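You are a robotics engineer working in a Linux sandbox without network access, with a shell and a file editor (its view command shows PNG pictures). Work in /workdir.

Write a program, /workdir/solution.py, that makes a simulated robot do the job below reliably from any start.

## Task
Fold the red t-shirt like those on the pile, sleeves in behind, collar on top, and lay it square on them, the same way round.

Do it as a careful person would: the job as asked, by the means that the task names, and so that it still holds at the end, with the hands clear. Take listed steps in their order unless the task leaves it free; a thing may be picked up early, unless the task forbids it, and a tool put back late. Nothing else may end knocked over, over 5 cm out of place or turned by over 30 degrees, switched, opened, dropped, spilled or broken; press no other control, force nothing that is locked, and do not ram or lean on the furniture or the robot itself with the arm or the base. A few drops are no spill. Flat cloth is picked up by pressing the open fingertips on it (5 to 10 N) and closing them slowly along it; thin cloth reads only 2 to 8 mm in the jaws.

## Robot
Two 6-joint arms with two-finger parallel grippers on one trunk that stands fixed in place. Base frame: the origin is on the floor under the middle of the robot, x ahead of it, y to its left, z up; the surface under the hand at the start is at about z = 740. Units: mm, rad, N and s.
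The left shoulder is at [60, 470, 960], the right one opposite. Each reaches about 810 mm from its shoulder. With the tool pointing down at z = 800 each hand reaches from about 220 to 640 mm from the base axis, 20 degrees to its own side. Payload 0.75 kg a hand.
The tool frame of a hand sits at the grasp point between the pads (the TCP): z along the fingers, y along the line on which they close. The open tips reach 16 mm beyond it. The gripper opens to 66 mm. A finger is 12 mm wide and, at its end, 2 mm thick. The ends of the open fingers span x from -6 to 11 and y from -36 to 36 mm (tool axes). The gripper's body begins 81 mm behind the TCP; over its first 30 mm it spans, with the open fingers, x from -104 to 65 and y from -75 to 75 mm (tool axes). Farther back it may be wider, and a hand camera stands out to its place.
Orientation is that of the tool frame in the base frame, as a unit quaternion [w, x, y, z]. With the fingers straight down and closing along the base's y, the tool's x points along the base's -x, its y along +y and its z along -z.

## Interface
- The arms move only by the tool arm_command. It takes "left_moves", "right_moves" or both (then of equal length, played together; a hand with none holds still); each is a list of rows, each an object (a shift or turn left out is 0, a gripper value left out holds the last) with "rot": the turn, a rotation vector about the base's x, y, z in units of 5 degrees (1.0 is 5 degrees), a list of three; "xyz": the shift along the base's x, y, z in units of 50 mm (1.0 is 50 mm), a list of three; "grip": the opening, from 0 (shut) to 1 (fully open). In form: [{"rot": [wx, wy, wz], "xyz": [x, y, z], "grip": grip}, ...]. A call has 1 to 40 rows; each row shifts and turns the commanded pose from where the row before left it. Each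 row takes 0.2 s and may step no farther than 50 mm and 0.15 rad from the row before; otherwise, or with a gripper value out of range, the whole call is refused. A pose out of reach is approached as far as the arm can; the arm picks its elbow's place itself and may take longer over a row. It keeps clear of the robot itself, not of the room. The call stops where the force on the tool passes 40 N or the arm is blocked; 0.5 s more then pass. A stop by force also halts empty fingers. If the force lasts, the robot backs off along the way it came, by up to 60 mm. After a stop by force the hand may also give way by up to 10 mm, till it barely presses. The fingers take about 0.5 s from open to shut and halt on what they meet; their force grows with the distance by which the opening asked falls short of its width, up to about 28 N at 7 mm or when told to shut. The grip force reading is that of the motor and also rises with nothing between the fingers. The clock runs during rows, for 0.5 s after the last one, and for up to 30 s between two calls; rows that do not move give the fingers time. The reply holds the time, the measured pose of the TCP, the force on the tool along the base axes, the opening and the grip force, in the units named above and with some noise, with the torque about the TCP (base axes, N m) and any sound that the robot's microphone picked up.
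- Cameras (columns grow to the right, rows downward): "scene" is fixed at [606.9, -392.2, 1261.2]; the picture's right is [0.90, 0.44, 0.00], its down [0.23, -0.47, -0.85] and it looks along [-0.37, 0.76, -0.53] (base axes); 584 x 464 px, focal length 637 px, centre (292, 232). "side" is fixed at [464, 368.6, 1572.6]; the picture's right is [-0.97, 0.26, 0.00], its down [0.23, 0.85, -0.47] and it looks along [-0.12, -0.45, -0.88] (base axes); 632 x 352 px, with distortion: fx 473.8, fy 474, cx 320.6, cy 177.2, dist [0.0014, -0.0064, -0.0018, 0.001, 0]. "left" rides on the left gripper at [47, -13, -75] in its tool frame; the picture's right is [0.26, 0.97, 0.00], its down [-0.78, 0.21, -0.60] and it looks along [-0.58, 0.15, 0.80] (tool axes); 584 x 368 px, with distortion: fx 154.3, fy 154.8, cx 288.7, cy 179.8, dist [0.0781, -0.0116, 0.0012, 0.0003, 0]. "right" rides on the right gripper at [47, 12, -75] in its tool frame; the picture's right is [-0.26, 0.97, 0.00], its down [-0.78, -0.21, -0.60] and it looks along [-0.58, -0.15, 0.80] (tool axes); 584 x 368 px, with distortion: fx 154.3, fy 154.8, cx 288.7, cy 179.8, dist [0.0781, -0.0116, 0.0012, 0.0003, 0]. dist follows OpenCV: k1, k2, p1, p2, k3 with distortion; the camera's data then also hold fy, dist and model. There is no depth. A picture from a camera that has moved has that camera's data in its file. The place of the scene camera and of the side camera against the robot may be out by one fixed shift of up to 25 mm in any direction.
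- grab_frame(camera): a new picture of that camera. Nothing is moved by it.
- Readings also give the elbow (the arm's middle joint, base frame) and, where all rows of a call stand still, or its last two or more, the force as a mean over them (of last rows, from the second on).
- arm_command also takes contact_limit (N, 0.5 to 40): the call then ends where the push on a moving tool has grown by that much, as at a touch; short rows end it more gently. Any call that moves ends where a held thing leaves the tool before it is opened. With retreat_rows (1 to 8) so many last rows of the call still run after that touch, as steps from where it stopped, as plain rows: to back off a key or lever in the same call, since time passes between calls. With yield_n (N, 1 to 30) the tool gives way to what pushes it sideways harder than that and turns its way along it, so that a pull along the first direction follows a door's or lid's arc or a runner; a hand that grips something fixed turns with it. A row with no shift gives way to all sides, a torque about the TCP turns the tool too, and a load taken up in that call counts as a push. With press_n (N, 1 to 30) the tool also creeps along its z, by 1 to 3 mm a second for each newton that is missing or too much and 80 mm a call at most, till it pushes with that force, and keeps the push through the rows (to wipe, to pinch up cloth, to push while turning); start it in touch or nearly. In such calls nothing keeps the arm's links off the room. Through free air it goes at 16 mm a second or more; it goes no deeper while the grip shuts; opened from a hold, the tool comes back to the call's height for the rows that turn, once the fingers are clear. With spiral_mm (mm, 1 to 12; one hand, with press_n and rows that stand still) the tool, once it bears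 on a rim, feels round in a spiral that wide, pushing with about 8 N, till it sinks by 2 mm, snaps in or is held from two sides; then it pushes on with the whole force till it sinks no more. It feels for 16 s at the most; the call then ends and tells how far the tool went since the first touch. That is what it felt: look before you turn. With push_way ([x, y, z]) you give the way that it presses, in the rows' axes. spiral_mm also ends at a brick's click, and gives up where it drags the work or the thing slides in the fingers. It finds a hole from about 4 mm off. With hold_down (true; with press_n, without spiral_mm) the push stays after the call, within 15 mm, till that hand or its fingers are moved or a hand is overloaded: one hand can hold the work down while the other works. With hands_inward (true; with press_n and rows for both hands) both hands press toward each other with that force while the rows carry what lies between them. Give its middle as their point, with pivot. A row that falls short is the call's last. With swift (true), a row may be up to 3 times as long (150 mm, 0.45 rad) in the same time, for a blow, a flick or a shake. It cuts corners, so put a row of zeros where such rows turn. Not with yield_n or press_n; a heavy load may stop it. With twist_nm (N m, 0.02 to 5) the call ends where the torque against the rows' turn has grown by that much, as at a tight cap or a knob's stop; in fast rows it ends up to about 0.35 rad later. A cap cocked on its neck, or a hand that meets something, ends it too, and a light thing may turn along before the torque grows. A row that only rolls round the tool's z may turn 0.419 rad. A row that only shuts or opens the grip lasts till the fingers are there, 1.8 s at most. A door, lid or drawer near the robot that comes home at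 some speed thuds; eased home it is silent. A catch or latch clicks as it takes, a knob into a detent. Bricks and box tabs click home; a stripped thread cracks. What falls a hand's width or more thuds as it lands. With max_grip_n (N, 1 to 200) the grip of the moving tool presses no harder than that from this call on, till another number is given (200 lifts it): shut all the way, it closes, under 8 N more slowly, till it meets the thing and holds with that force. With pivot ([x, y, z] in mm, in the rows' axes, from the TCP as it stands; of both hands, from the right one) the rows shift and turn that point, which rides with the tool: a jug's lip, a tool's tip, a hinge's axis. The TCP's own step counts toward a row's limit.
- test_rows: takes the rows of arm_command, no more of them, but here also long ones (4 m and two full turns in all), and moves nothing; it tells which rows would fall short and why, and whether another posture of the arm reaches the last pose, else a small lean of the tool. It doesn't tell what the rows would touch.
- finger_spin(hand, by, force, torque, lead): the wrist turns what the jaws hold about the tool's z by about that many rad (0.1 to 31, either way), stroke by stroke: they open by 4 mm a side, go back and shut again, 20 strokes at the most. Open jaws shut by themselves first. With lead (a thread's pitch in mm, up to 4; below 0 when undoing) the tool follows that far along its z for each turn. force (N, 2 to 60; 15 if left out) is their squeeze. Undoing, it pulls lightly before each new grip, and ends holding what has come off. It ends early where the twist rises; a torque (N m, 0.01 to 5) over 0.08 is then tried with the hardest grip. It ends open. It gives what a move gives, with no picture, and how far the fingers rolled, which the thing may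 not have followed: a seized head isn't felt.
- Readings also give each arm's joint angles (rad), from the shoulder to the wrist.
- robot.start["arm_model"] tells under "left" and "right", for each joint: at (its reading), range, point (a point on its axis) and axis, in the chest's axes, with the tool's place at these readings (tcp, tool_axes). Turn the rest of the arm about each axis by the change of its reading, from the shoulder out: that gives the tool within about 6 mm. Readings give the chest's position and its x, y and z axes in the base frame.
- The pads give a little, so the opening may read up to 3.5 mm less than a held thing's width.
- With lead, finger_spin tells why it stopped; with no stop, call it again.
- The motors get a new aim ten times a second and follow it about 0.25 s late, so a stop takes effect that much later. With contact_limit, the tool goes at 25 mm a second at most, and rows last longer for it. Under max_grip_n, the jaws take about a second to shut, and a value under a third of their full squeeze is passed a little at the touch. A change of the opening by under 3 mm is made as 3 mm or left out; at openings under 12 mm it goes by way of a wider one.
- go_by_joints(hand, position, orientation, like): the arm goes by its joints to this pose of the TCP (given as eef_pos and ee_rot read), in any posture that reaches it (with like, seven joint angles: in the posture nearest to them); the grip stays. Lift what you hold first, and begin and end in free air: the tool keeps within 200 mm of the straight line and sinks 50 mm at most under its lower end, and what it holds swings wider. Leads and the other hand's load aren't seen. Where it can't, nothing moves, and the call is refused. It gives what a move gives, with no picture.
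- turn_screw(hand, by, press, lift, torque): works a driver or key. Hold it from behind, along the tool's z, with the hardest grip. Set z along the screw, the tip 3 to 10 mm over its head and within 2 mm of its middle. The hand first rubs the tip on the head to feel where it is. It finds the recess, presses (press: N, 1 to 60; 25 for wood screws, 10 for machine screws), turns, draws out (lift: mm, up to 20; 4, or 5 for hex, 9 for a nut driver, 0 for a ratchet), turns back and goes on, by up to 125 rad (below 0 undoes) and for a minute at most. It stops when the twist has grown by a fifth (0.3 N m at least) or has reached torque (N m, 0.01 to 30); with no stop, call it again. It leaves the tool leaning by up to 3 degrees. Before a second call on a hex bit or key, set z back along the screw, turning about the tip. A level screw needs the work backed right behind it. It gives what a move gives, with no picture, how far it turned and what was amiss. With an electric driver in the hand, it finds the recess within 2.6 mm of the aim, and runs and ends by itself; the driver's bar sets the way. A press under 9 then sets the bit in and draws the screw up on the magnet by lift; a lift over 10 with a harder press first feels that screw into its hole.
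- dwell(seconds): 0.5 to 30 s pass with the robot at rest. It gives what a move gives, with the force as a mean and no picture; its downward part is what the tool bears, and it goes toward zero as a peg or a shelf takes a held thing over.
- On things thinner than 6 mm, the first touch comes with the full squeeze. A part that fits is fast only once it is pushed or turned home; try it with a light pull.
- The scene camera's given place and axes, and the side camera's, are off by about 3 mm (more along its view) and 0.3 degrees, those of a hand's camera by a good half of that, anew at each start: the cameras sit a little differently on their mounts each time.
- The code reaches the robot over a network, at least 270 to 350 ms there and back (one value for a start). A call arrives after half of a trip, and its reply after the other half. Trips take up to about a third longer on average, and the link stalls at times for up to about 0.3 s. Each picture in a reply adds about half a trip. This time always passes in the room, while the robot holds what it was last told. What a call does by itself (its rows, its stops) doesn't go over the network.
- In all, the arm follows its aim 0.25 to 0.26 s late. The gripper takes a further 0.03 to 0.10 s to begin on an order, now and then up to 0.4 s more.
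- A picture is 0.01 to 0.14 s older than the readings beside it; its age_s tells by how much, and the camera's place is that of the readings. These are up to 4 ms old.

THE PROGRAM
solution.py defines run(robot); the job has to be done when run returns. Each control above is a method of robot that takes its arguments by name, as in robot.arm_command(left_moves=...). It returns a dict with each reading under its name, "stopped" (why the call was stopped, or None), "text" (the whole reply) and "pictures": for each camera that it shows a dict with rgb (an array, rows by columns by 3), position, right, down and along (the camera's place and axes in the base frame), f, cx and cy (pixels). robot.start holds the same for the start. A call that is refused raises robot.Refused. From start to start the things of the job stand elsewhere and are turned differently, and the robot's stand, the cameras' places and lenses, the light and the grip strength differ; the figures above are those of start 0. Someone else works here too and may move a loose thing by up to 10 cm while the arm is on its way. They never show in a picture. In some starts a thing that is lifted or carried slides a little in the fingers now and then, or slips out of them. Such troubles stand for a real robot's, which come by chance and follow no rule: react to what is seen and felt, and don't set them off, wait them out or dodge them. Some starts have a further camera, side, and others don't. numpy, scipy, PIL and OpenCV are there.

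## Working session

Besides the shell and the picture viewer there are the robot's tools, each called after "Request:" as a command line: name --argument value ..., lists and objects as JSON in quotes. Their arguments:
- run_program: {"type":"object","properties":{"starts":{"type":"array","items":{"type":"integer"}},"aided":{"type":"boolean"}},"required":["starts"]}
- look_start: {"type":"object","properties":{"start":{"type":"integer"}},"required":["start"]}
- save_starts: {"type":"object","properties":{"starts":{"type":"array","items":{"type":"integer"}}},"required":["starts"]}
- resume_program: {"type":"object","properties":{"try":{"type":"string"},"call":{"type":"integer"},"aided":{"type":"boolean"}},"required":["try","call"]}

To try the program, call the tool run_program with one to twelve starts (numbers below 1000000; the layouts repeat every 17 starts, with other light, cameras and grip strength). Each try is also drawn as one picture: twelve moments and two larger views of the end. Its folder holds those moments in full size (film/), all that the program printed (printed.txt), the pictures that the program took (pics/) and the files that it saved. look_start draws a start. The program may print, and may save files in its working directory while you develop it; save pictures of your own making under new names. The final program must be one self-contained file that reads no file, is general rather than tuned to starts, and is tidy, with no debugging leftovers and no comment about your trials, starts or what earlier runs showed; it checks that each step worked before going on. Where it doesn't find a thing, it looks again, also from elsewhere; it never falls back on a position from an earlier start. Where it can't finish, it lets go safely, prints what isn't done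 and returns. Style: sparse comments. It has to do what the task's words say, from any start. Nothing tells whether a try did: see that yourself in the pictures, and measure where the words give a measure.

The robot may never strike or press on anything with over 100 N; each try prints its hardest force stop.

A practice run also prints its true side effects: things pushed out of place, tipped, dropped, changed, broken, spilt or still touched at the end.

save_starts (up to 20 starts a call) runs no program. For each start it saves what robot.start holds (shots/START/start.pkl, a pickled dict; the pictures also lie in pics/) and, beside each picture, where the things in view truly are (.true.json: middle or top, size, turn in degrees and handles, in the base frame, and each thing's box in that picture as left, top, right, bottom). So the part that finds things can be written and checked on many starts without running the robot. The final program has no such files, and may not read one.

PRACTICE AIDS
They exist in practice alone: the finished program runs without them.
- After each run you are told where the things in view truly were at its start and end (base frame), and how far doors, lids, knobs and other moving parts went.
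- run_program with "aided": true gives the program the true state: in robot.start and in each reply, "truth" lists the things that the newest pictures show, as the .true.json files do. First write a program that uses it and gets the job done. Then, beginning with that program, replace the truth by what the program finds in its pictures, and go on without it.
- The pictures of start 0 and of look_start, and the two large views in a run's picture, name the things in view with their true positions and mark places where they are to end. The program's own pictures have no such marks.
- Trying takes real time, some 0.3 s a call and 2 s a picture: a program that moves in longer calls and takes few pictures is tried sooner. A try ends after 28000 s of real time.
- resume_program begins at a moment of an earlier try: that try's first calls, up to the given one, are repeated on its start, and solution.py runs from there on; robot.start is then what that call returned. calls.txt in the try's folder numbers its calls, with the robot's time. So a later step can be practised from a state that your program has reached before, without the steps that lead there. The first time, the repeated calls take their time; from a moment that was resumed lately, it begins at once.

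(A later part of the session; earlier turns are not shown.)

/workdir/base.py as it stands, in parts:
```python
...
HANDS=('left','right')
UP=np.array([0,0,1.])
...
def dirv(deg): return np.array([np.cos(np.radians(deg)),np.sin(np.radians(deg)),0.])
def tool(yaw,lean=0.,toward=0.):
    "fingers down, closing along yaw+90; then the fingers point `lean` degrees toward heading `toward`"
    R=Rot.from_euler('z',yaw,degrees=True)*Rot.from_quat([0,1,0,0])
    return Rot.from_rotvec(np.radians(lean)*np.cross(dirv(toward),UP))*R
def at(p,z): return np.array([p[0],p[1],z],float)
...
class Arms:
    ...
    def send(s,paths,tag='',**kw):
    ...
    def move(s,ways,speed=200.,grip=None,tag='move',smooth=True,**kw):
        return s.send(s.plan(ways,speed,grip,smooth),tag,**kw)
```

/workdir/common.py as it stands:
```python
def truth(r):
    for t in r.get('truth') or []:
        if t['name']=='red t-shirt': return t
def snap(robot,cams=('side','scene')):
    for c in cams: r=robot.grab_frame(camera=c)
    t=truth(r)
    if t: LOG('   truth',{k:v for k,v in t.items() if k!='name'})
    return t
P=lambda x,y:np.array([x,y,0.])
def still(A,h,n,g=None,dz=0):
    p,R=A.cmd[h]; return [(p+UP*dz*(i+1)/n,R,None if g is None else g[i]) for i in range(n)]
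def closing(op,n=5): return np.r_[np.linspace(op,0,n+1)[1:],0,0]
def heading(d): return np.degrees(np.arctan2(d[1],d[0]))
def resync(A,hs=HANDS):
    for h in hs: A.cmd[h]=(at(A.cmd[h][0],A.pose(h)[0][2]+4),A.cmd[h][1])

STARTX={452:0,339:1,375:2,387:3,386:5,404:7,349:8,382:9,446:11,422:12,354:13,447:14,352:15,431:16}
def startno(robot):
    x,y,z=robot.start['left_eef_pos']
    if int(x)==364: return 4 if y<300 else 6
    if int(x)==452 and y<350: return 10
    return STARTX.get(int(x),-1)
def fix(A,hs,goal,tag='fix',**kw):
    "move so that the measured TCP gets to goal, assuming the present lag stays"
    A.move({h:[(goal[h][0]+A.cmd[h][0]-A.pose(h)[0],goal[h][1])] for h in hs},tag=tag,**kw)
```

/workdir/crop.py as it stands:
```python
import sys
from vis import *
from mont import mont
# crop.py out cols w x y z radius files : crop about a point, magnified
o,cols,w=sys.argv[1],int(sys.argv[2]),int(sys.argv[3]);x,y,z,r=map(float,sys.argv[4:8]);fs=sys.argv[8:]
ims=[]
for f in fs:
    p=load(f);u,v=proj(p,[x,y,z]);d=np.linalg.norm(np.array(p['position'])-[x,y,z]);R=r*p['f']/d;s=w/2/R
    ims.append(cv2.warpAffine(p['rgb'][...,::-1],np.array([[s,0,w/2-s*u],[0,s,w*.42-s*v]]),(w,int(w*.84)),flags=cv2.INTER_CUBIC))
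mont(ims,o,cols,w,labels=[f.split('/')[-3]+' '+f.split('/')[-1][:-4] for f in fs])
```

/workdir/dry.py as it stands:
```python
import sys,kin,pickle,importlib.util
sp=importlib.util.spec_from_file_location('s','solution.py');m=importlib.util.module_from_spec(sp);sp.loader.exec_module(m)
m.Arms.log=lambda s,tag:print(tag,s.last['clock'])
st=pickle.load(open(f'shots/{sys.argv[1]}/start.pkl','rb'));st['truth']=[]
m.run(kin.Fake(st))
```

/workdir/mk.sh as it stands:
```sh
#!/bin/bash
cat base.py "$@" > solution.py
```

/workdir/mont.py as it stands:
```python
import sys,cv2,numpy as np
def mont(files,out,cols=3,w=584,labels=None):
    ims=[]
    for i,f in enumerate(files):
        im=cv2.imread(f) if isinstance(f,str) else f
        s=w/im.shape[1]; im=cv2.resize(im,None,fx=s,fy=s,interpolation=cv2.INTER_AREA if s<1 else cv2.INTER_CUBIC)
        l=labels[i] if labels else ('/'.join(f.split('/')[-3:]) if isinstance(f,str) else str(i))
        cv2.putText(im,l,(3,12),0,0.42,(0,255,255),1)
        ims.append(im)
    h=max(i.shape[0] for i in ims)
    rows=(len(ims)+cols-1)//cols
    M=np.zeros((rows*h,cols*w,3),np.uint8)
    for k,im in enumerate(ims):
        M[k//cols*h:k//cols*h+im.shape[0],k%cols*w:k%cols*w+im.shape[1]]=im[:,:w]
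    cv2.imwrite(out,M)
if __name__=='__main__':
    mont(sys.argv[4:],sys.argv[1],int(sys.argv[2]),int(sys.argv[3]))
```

View /workdir/v/a.png

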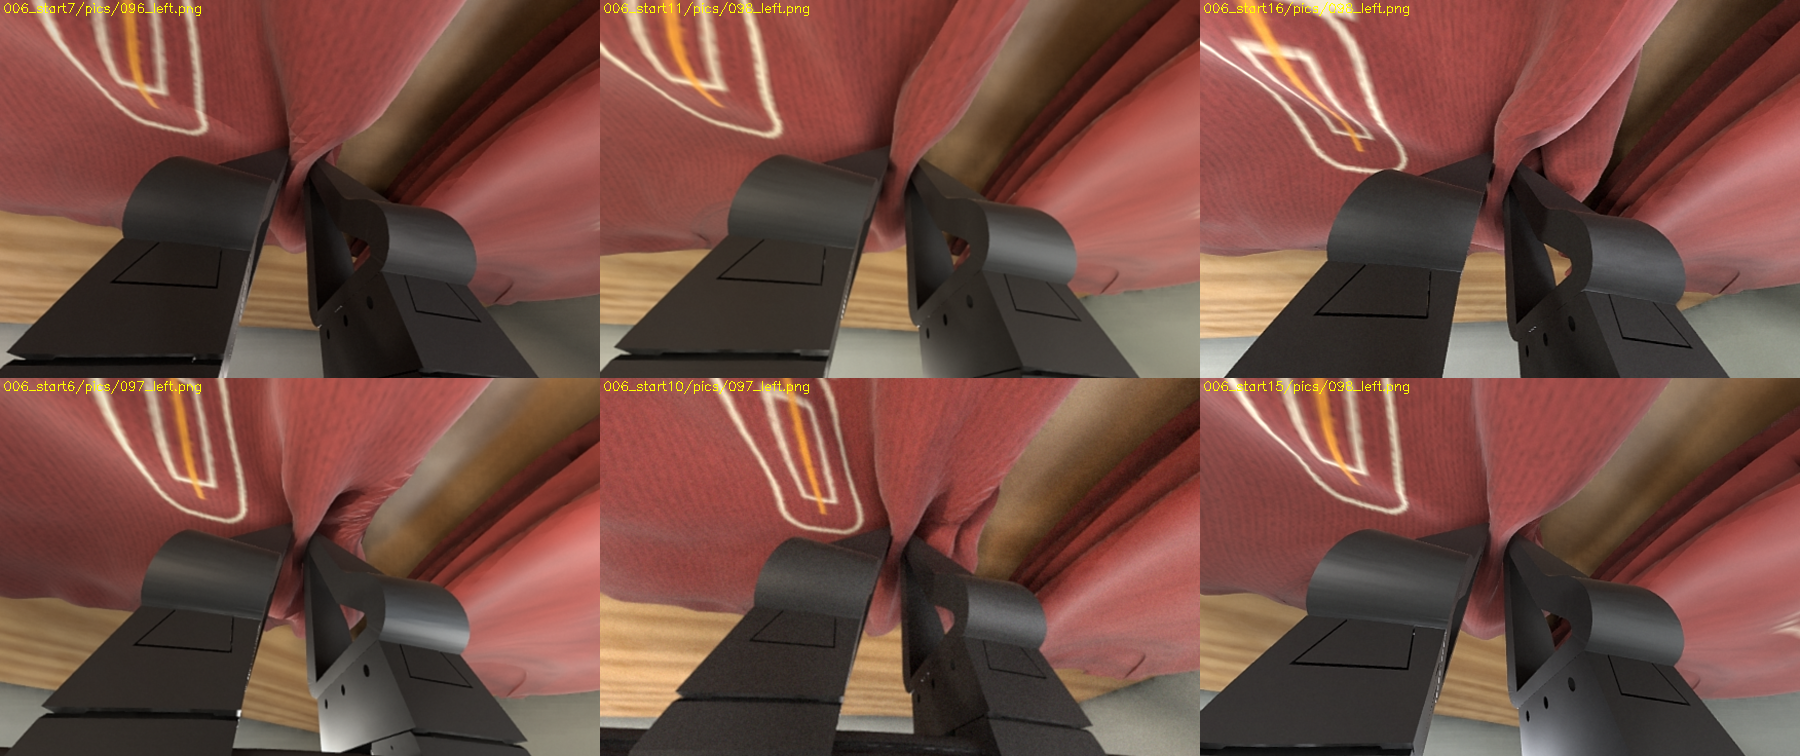

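View /workdir/v/b.png

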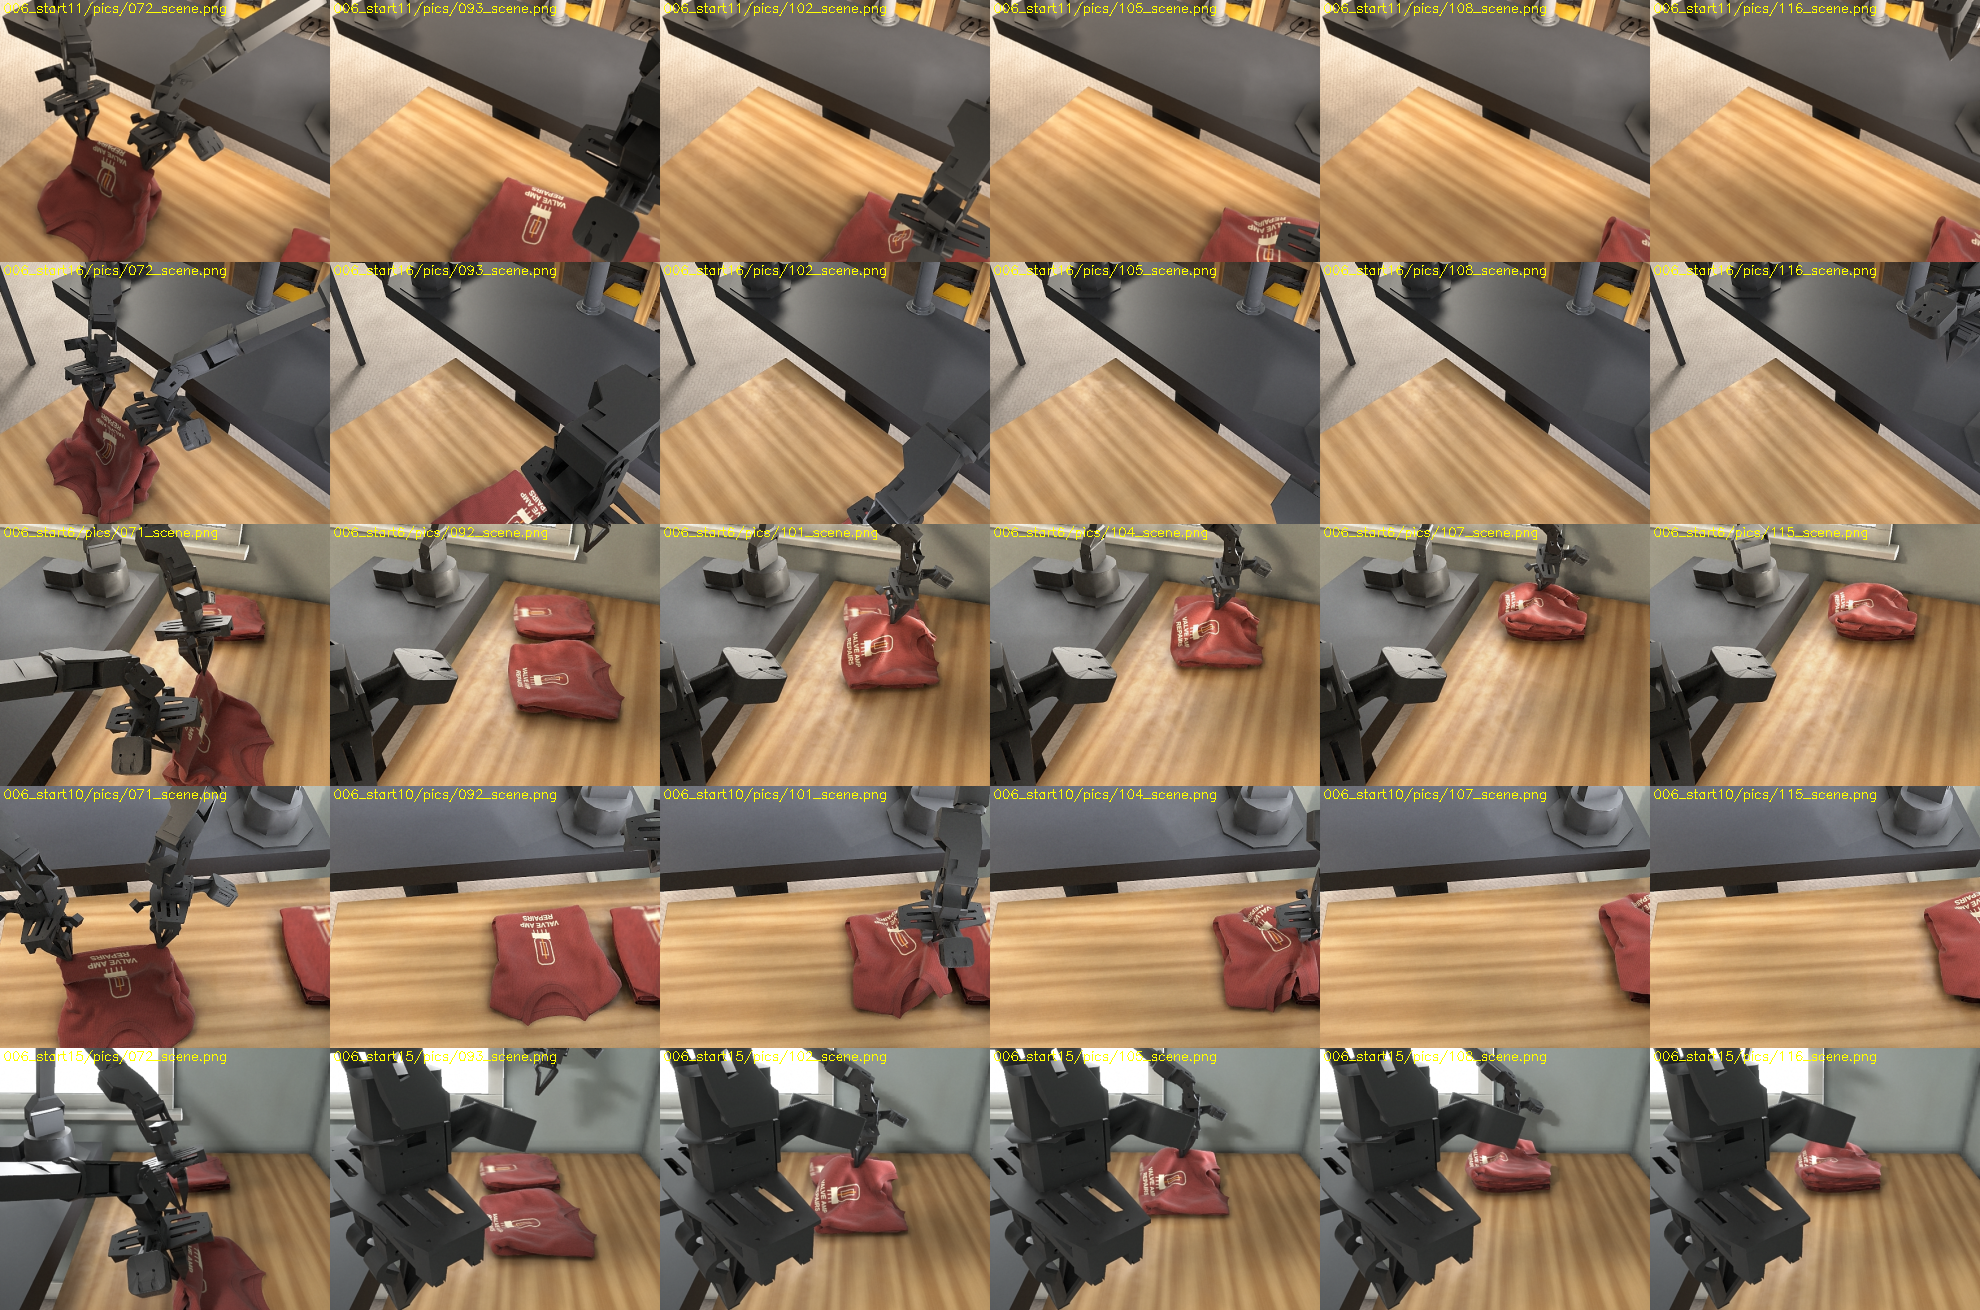

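```bash
cd /workdir && python3 crop.py v/a.png 6 330 500 70 870 230 $(./pk 6 7,11,16,6,10,15 scene -9) $(./pk 6 7,11,16,6,10,15 scene -8)  $(./pk 6 7,11,16,6,10,15 side -10) $(./pk 6 7,11,16,6,10,15 side -9);python3 crop.py v/b.png 6 330 420 70 760 200 $(./pk 6 7,11,16,6,10,15 scene -7) $(./pk 6 7,11,16,6,10,15 side -11); for s in 7 11 16 6 10 15; do grep truth runs/006_start$s/log.txt | sed -n '8p;10p;15p' | cut -c10-400; echo; done
```

```text
{'centre': [411.0, 104.0, 747.0], 'corners': [[318.0, 313.0, 758.0], [291.0, -152.0, 742.0], [517.0, -152.0, 743.0], [517.0, 310.0, 754.0]], 'top_z': 766.0, 'own_corners': [[345.0, -153.0, 741.0], [462.0, -150.0, 741.0], [392.0, 231.0, 745.0], [456.0, 223.0, 741.0]], 'lies_open': 0.56, 'neck': [417.0, 322.0, 742.0]}
{'centre': [452.0, 79.0, 747.0], 'corners': [[194.0, 165.0, 742.0], [213.0, -62.0, 743.0], [671.0, 11.0, 749.0], [629.0, 213.0, 752.0]], 'top_z': 773.0, 'own_corners': [[197.0, 111.0, 742.0], [207.0, -7.0, 741.0], [570.0, 123.0, 746.0], [575.0, 60.0, 741.0]], 'lies_open': 0.55, 'neck': [663.0, 116.0, 742.0]}
{'centre': [397.0, 59.0, 752.0], 'corners': [[291.0, -50.0, 762.0], [499.0, -91.0, 750.0], [495.0, 207.0, 745.0], [283.0, 163.0, 769.0]], 'top_z': 781.0, 'own_corners': [[480.0, 160.0, 745.0], [489.0, -19.0, 745.0], [484.0, 36.0, 743.0], [479.0, 92.0, 742.0]], 'lies_open': 0.35, 'neck': [531.0, 46.0, 742.0]}

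{'centre': [413.0, 116.0, 749.0], 'corners': [[312.0, 315.0, 748.0], [305.0, -144.0, 744.0], [503.0, -141.0, 746.0], [508.0, 322.0, 765.0]], 'top_z': 771.0, 'own_corners': [[361.0, -138.0, 742.0], [445.0, -138.0, 742.0], [392.0, 248.0, 745.0], [449.0, 219.0, 741.0]], 'lies_open': 0.53, 'neck': [421.0, 334.0, 742.0]}
{'centre': [452.0, 67.0, 748.0], 'corners': [[181.0, 126.0, 744.0], [209.0, -60.0, 748.0], [672.0, 11.0, 761.0], [628.0, 202.0, 750.0]], 'top_z': 769.0, 'own_corners': [[197.0, 71.0, 742.0], [206.0, -2.0, 742.0], [577.0, 110.0, 745.0], [559.0, 48.0, 741.0]], 'lies_open': 0.53, 'neck': [669.0, 99.0, 742.0]}
{'centre': [400.0, 68.0, 754.0], 'corners': [[293.0, 173.0, 768.0], [288.0, -34.0, 758.0], [511.0, -53.0, 760.0], [499.0, 195.0, 746.0]], 'top_z': 788.0, 'own_corners': [[479.0, 151.0, 747.0], [500.0, 7.0, 752.0], [488.0, 45.0, 748.0], [449.0, 83.0, 755.0]], 'lies_open': 0.33, 'neck': [535.0, 67.0, 742.0]}

{'centre': [420.0, 100.0, 748.0], 'corners': [[311.0, 295.0, 746.0], [310.0, -158.0, 747.0], [533.0, -149.0, 748.0], [533.0, 305.0, 753.0]], 'top_z': 768.0, 'own_corners': [[342.0, -160.0, 742.0], [470.0, -153.0, 742.0], [395.0, 229.0, 745.0], [450.0, 214.0, 741.0]], 'lies_open': 0.57, 'neck': [422.0, 319.0, 742.0]}
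{'centre': [449.0, 76.0, 747.0], 'corners': [[191.0, 173.0, 744.0], [207.0, -56.0, 748.0], [666.0, -14.0, 744.0], [627.0, 203.0, 749.0]], 'top_z': 767.0, 'own_corners': [[191.0, 139.0, 742.0], [199.0, 8.0, 742.0], [573.0, 115.0, 745.0], [569.0, 59.0, 741.0]], 'lies_open': 0.57, 'neck': [665.0, 95.0, 742.0]}
{'centre': [397.0, 63.0, 754.0], 'corners': [[288.0, -48.0, 760.0], [512.0, -66.0, 756.0], [510.0, 176.0, 761.0], [288.0, 166.0, 756.0]], 'top_z': 786.0, 'own_corners': [[457.0, 172.0, 748.0], [483.0, 10.0, 748.0], [476.0, 61.0, 744.0], [469.0, 107.0, 743.0]], 'lies_open': 0.33, 'neck': [522.0, 51.0, 742.0]}

{'centre': [420.0, 96.0, 747.0], 'corners': [[320.0, 300.0, 747.0], [303.0, -153.0, 749.0], [522.0, -160.0, 753.0], [516.0, 306.0, 764.0]], 'top_z': 766.0, 'own_corners': [[355.0, -156.0, 742.0], [466.0, -161.0, 741.0], [402.0, 217.0, 745.0], [461.0, 220.0, 741.0]], 'lies_open': 0.54, 'neck': [431.0, 313.0, 742.0]}
{'centre': [451.0, 81.0, 747.0], 'corners': [[194.0, 165.0, 747.0], [209.0, -52.0, 752.0], [669.0, 13.0, 756.0], [634.0, 209.0, 749.0]], 'top_z': 766.0, 'own_corners': [[198.0, 112.0, 742.0], [206.0, 4.0, 741.0], [567.0, 117.0, 745.0], [582.0, 60.0, 741.0]], 'lies_open': 0.55, 'neck': [667.0, 103.0, 742.0]}
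{'centre': [399.0, 68.0, 752.0], 'corners': [[289.0, 171.0, 762.0], [290.0, -39.0, 764.0], [508.0, -68.0, 750.0], [488.0, 205.0, 744.0]], 'top_z': 782.0, 'own_corners': [[487.0, 187.0, 745.0], [481.0, -35.0, 748.0], [470.0, 69.0, 746.0], [465.0, 93.0, 746.0]], 'lies_open': 0.34, 'neck': [532.0, 62.0, 742.0]}

{'centre': [418.0, 99.0, 747.0], 'corners': [[310.0, 301.0, 744.0], [310.0, -157.0, 749.0], [534.0, -146.0, 752.0], [516.0, 307.0, 755.0]], 'top_z': 766.0, 'own_corners': [[360.0, -160.0, 742.0], [475.0, -154.0, 741.0], [388.0, 227.0, 745.0], [463.0, 218.0, 741.0]], 'lies_open': 0.57, 'neck': [419.0, 317.0, 742.0]}
{'centre': [446.0, 87.0, 747.0], 'corners': [[188.0, 163.0, 743.0], [211.0, -51.0, 753.0], [663.0, 20.0, 750.0], [619.0, 226.0, 748.0]], 'top_z': 772.0, 'own_corners': [[192.0, 107.0, 742.0], [200.0, 7.0, 741.0], [566.0, 136.0, 746.0], [568.0, 62.0, 741.0]], 'lies_open': 0.54, 'neck': [657.0, 121.0, 742.0]}
{'centre': [401.0, 66.0, 753.0], 'corners': [[286.0, -39.0, 759.0], [501.0, -76.0, 746.0], [511.0, 184.0, 755.0], [299.0, 171.0, 761.0]], 'top_z': 784.0, 'own_corners': [[492.0, 181.0, 751.0], [490.0, -2.0, 747.0], [477.0, 59.0, 746.0], [476.0, 87.0, 747.0]], 'lies_open': 0.33, 'neck': [532.0, 53.0, 742.0]}

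{'centre': [412.0, 104.0, 746.0], 'corners': [[312.0, 311.0, 754.0], [300.0, -152.0, 744.0], [517.0, -148.0, 761.0], [508.0, 312.0, 760.0]], 'top_z': 765.0, 'own_corners': [[354.0, -153.0, 742.0], [461.0, -150.0, 741.0], [382.0, 230.0, 745.0], [460.0, 226.0, 741.0]], 'lies_open': 0.55, 'neck': [412.0, 321.0, 742.0]}
{'centre': [448.0, 78.0, 746.0], 'corners': [[193.0, 174.0, 742.0], [206.0, -42.0, 752.0], [663.0, -3.0, 759.0], [643.0, 195.0, 753.0]], 'top_z': 765.0, 'own_corners': [[192.0, 120.0, 742.0], [196.0, 16.0, 741.0], [570.0, 118.0, 745.0], [573.0, 40.0, 741.0]], 'lies_open': 0.55, 'neck': [664.0, 95.0, 742.0]}
{'centre': [398.0, 65.0, 752.0], 'corners': [[288.0, 170.0, 756.0], [285.0, -37.0, 763.0], [499.0, -81.0, 743.0], [489.0, 212.0, 749.0]], 'top_z': 782.0, 'own_corners': [[485.0, 190.0, 746.0], [490.0, 3.0, 745.0], [483.0, 49.0, 745.0], [484.0, 99.0, 744.0]], 'lies_open': 0.34, 'neck': [527.0, 54.0, 742.0]}
```

View /workdir/v/a.png

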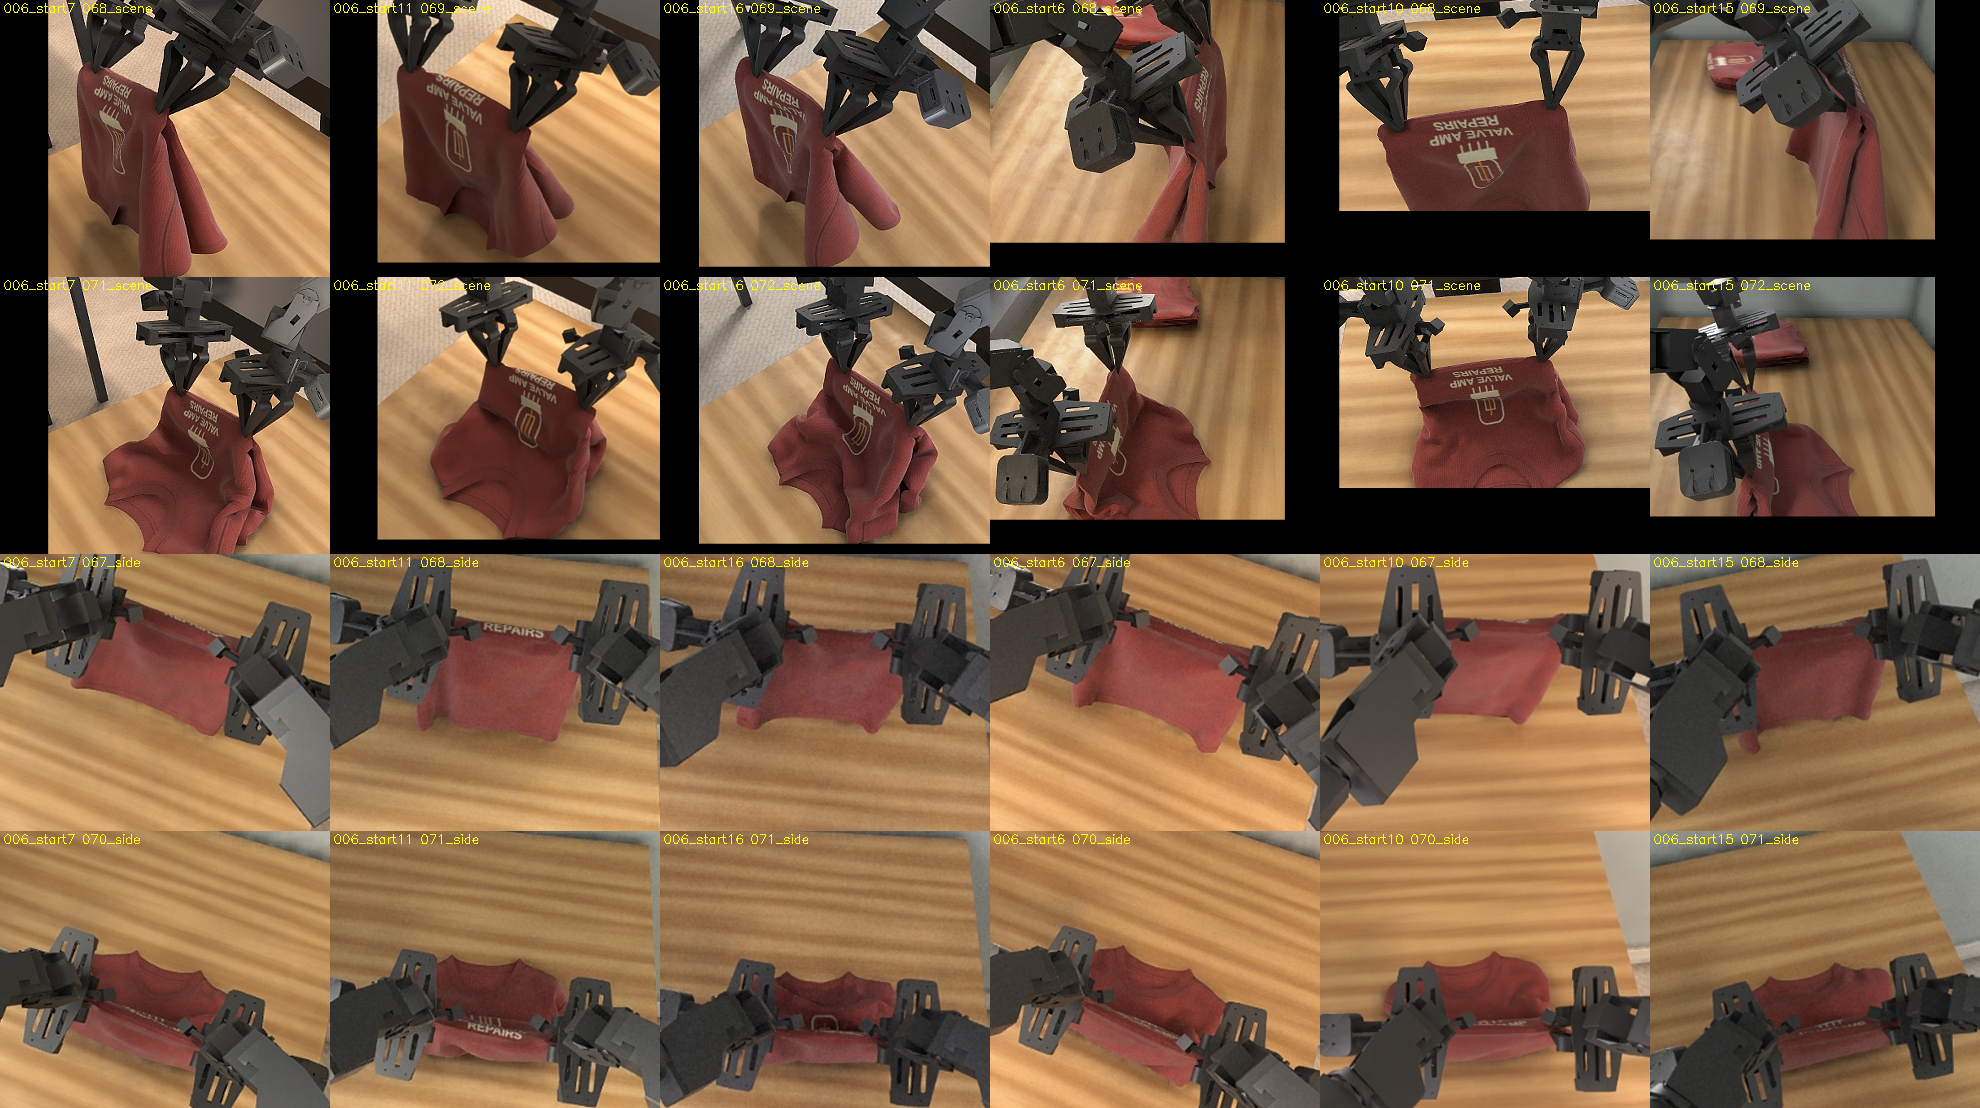

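```bash
cd /workdir && sed -n '40,62p' runs/006_start7/calls.txt | cut -c1-150; for s in 7 11 16 6 10 15; do grep -A2 '^up' runs/006_start$s/log.txt | sed -n '13,15p' | cut -c1-120; done; cat runs/006_start7/pics/056_side.json | head -c 600
```

```text
40 71.0 s grab_frame
41 71.5 s grab_frame
42 75.3 s arm_command
43 77.0 s arm_command
44 80.5 s arm_command
45 82.3 s arm_command
46 82.7 s grab_frame
47 83.2 s grab_frame
48 87.0 s arm_command
49 88.6 s arm_command
50 96.5 s arm_command
51 96.8 s grab_frame
52 97.4 s grab_frame
53 97.9 s grab_frame
54 100.9 s arm_command
55 101.2 s grab_frame
56 101.7 s grab_frame
57 104.4 s arm_command
58 104.7 s grab_frame
59 105.2 s grab_frame
60 107.5 s arm_command
61 109.0 s arm_command
62 110.7 s arm_command
up         t=82.3 real=478 
      l [488.5 132.6 815.3] err [ -6.5   7.6 -24.7] rot [2.2 2.1 0.1] F [-1.1, 0.5, -3.4] w 33.1 0.1
      r [285.1  -6.5 818.5] err [ -4.9 -11.5 -21.5] rot [-3.7  0.2  0.1] F [-0.3, -2.6, -3.7] w 33.1 0.0
up         t=77.7 real=394 
      l [487.  133.1 816.8] err [ -8.    8.1 -23.2] rot [1.9 1.3 0.1] F [-0.8, 0.7, -3.3] w 32.9 0.1
      r [286.5  -4.1 817.4] err [ -3.5  -9.1 -22.6] rot [-3.6  0.2 -0.3] F [-0.4, -1.1, -3.0] w 32.9 0.1
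up         t=85.8 real=549 
      l [487.2 133.1 821.1] err [ -7.8   8.1 -18.9] rot [2.1 1.6 0.1] F [0.5, 0.8, -3.0] w 33.0 0.0
      r [285.9  -2.6 821.9] err [ -4.1  -7.6 -18.1] rot [-3.5  0.4  0.2] F [0.4, 0.0, -2.7] w 33.0 0.0
up         t=75.8 real=417 
      l [486.6 130.9 812.6] err [ -8.4   5.9 -27.4] rot [1.8 1.9 0.1] F [-1.0, 1.5, -3.5] w 32.9 0.1
      r [284.9 -10.  821.2] err [ -5.1 -15.  -18.8] rot [-3.6  0.3 -0. ] F [0.2, 0.1, -3.1] w 32.9 0.1
up         t=75.2 real=449 
      l [488.  132.2 819.5] err [ -7.    7.2 -20.5] rot [1.9 1.6 0.1] F [0.2, 1.3, -2.6] w 33.0 0.1
      r [287.7  -5.7 818.2] err [ -2.3 -10.7 -21.8] rot [-3.7 -0.2 -0.2] F [0.0, -0.1, -3.7] w 33.0 0.0
up         t=78.6 real=410 
      l [486.8 131.7 813. ] err [ -8.2   6.7 -27. ] rot [1.7 2.1 0.1] F [-0.5, 0.3, -2.9] w 33.0 0.1
      r [287.2  -2.3 822.9] err [ -2.8  -7.3 -17.1] rot [-3.7  0.2 -0. ] F [-0.3, -1.2, -2.7] w 33.0 0.1
{"position": [148.7, 49.0, 1568.0], "right": [0.3451, -0.9386, 0.0], "down": [-0.8569, -0.315, -0.4081], "along": [0.383, 0.1408, -0.9129], "f": 473.8, "cx": 320.6, "cy": 177.2, "fy": 474.0, "dist": [0.0014, -0.0064, -0.0018, 0.001, 0], "model": "radial", "age_s": 0.125}
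```

```bash
cd /workdir && cat > e4.py <<'E'
PILES={0:(463,547,-72),1:(402,564,-78),2:(375,581,-83),3:(411,574,-89),4:(417,566,-93),5:(503,555,-70),6:(401,537,-71),7:(450,574,-92),8:(398,556,-89),9:(388,559,-89),10:(410,538,-89),11:(417,552,-80),12:(533,557,-81),13:(540,545,-75),14:(491,593,-88),15:(448,546,-80),16:(500,564,-94)}
def run(robot):
    A=Arms(robot)
    n=startno(robot)
    V={7:dict(half=55,sl=1,H=100,ins=12),11:dict(half=45,sl=1,H=100,ins=12),16:dict(half=65,sl=1,H=100,ins=12),6:dict(half=55,sl=0,H=100,ins=12),
       10:dict(half=45,sl=0,H=100,ins=12),15:dict(half=65,sl=0,H=100,ins=12),
       12:dict(half=55,sl=1,H=80,ins=5),13:dict(half=45,sl=1,H=80,ins=5),5:dict(half=65,sl=1,H=120,ins=5),1:dict(half=84,sl=1,H=120,ins=5),
       0:dict(half=55,sl=1,H=100,ins=0),14:dict(half=55,sl=1,H=100,ins=20)}[n]
    op=.7;W=103
    pc=P(*PILES[n][:2]);pa=PILES[n][2]+90;pu=dirv(pa);pv=dirv(pa+90)
    def survey(l=None,r=None):
        A.move({h:[(np.array(x[:3],float),tool(*x[3:]))] for h,x in(('left',l),('right',r)) if x},240,grip=0,tag='look')
        snap(robot,[h for h,x in(('left',l),('right',r)) if x])
    if n in(12,13,5,1,0,14):
        survey((420,330,1080,0,15,180),(330,-130,1080,0,10,180))
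        survey((450,480,1050,0,10,180),(330,-100,1080,45,0,0))
        survey((420,250,1080,-40,0,0),(330,-130,1050,90,0,0))
    O=np.array([258,86.5,0]);ang=10.1;u=dirv(ang);v=dirv(ang+90);C=O+245*u
    def slide(c0,a0,c1,a1,pts,yaw,bulge=P(0,0),grip=.8,lean=None,speed=130):
        hs=list(pts)
        def pose(h,t,z):
            a=a0+t*(a1-a0);c=c0+t*(c1-c0)+np.sin(np.pi*t)*bulge
            p=at(c+pts[h][0]*dirv(a)+pts[h][1]*dirv(a+90),z)
            d=p-np.array([60,470 if h=='left' else -470,z])
            return p,tool(a+yaw[h],(lean or {}).get(h,0),heading(d))
        A.move({h:[pose(h,0,830)] for h in hs},240,grip=grip)
        A.move({h:[pose(h,0,750)] for h in hs},200,tag='press')
        A.move({h:[pose(h,t,750) for t in np.linspace(0,1,9)[1:]] for h in hs},speed,tag='slide')
        A.move({h:[pose(h,1,840)] for h in hs},200,tag='up')
        return snap(robot)
    t=slide(C,ang,P(445,80),92,{'left':(120,105),'right':(-195,-75)},{'left':0,'right':0},P(15,8));top,bot='left','right'
    dummy=[[258,-165,0],[622,-165,0],[715,221,0],[165,221,0.]]
    c=np.array(t['own_corners'] if t else dummy)
    O=at((c[0]+c[1])/2,0);ang=heading(c[2:].mean(0)-O);u=dirv(ang);v=dirv(ang+90)
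    def pinch(g,R,op,z=750):
        hs=list(g)
        A.move({h:[(at(g[h],z+75),R[h])] for h in hs},240,grip=op)
        A.move({h:[(at(g[h],z),R[h])] for h in hs},200,tag='press')
        rows={h:still(A,h,7,closing(op),-1) for h in hs}
        A.send(rows,'close',press_n=6,push_way=[0,0,-1])
    def release(hs,op=.4):
        A.send({k:still(A,k,2,[op,op],1) for k in hs},'open')
        A.move({k:[(A.cmd[k][0]+UP*80,A.cmd[k][1])] for k in hs},240,tag='up')
    def go(ws,spd,tag): A.move({k:[w[k] for w in ws] for k in ws[0]},spd,tag=tag)
    def fold(g,out,h,back,over):
        R={k:tool(heading(g['left']-g['right'])) for k in HANDS}
        pinch(g,R,op)
        d=g['left']-g['right'];d/=np.linalg.norm(d)
        T={'left':4*d,'right':-4*d}
        W_=lambda s,z:{k:(at(g[k]+T[k]+s*out,758+z),R[k]) for k in HANDS}
        go([W_(-back*.08,h*.35),W_(-back*.4,h*.8),W_(-back,h+10)],200,'peel')
        go([W_(-back*.6,h*.55),W_(-back*.25+over*.3,h*.22),W_(over,18)],160,'lay')
        release(HANDS)
        return snap(robot)
    t=fold({top:O+450*u+W*v,bot:O+20*u+W*v},v,170,150,20)
    if t:
        c=np.array(t['own_corners']);nk=at(t['neck'],0)
        O=at(c[1],0)+180*v;ang=heading(nk-O);u=dirv(ang);v=dirv(ang+90)
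    else: O=O+30*v
    t=fold({top:O+450*u-W*v,bot:O+20*u-W*v},-v,170,135,0)
    if t:
        nk=at(t['neck'],0);O=O+((nk-O)@v)*v;O=nk-478*u
    M=O+234*u
    t=slide(M,ang,P(435,55),-6,{'left':(65,60),'right':(-140,-60)},{'left':0,'right':-90},P(0,10),grip=.5)
    if t:
        c=np.array(t['own_corners']);nk=at(t['neck'],0);O=at((c[0]+c[1])/2,0);ang=heading(nk-O);u=dirv(ang);v=dirv(ang+90);M=nk-234*u
    else: ang=0;u=dirv(0);v=dirv(90);M=P(435,55)
    half=V['half'];Y={'left':90,'right':-90};ln={45:24,55:19,65:14,84:10}[half]
    S={'left':1,'right':-1}
    def two(m,a,z,half,lean=0):
        return {k:(at(m+S[k]*half*dirv(a+90),z),Rot.from_rotvec(np.radians(lean)*np.cross(dirv(a),UP))*tool(a+Y[k],ln,a-90*S[k])) for k in HANDS}
    w=two(M,ang,0,half)
    pinch({k:w[k][0] for k in HANDS},{k:w[k][1] for k in HANDS},op);half+=2
    snap(robot,('left','side'))
    y=40
    go([two(M+P(20,0),ang,860,half,10),two(M+P(70,0),0,950,half,25),two(P(585,y),0,1005,half,42)],200,'lift')
    snap(robot)
    go([two(P(505,y),0,978,half,38),two(P(420,y),0,945,half,32)],160,'lay');snap(robot)
    go([two(P(345,y),0,880,half,25),two(P(295,y),0,792,half,12)],160,'lay')
    release(HANDS)
    survey((330,300,1000,0,0,180),(330,-250,1000,45,0,0));t=snap(robot)
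    def bundle(t,B,a):
        if not t: return B,a,108
        c=np.array(t['corners'])*[1,1,0];c=c[np.argsort(c@dirv(a))];nk=at(t['neck'],0);ne=c[:2].mean(0)
        a=heading(nk-ne);B=(nk+ne)/2
        s=np.sort((c-B)@dirv(a+90));return B,a,s[2:].mean()
    B,a,hw=bundle(t,P(400,y),0)
    if V['sl']:
        B1=pc-280*pv
        t=slide(B,a,B1,pa,{'left':(0,0)},{'left':0},grip=1.,speed=150)
        B,a,hw=bundle(t,B1,pa)
    ins=V['ins'];g=B+(hw-ins)*dirv(a+90);H=V['H']
    pinch({'left':g},{'left':tool(a)},.85)
    snap(robot,('left','side'))
    e=pc+(hw-22)*pv
    L=lambda p,z,l=0,a=pa:{'left':(at(p,z),tool(a,l,a+90))}
    s0=pc-135*pv
    go([L(g+5*dirv(a+90),758+H*.5,0,a),L(s0,758+H)] if V['sl'] else [L(g+15*dirv(a+90),800,0,a),L(s0-90*pv,810),L(s0,758+H)],150,'lift');snap(robot)
    go([L(s0+60*pv,758+H),L(s0+130*pv,758+42+(H-42)*.7,10)],120,'drag');snap(robot)
    go([L(e-40*pv,758+42+30,20),L(e,758+42+20,25)],120,'drag');snap(robot)
    release(['left'],.5)
    survey((pc[0]+30,pc[1]-20,1030,0,12,180))
    A.move({'left':[(np.array([420,150,1000.]),tool(0))]},240,tag='away')
    snap(robot)
E
./mk.sh common.py e4.py; for s in 7 11 16 6 10 12 13 5 1 14; do echo == $s;python3 dry.py $s | grep -B0 -A2 '!!!!' | head -12; done;  python3 dry.py 7 | tail -1
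```

```text
== 7
== 11
== 16
== 6
== 10
== 12
   [left] rows 6 ikerr 3.2 dq 0.36 clear 53 reach 606 q4 -0.43..-0.03 q5 1.27..2.20 q6 -0.14..0.10 !!!!
look 106.6
   [left] rows 11 ikerr 145.8 dq 0.24 clear 133 reach 605 q4 -0.03..0.17 q5 2.20..2.20 q6 -0.12..0.76 !!!!
away 109.6
== 13
   [left] rows 6 ikerr 25.9 dq 0.54 clear 57 reach 606 q4 -0.42..-0.02 q5 1.33..2.20 q6 -0.12..0.21 !!!!
look 106.8
   [left] rows 11 ikerr 5.5 dq 0.42 clear 126 reach 606 q4 -0.02..0.03 q5 1.55..2.20 q6 -0.09..0.73 !!!!
away 109.8
== 5
== 1
== 14
away 102.3
```

```bash
cd /workdir && sed -i 's/survey((pc\[0\]+30,pc\[1\]-20,1030,0,12,180))/survey((min(pc[0]+30,490),pc[1]-20,1030,0,12 if pc[0]<470 else 5,180))/' e4.py && ./mk.sh common.py e4.py; for s in 12 13 0 15; do echo == $s;python3 dry.py $s | grep -B0 -A2 '!!!!' | head -12; done
```

```text
== 12
== 13
== 0
== 15
```

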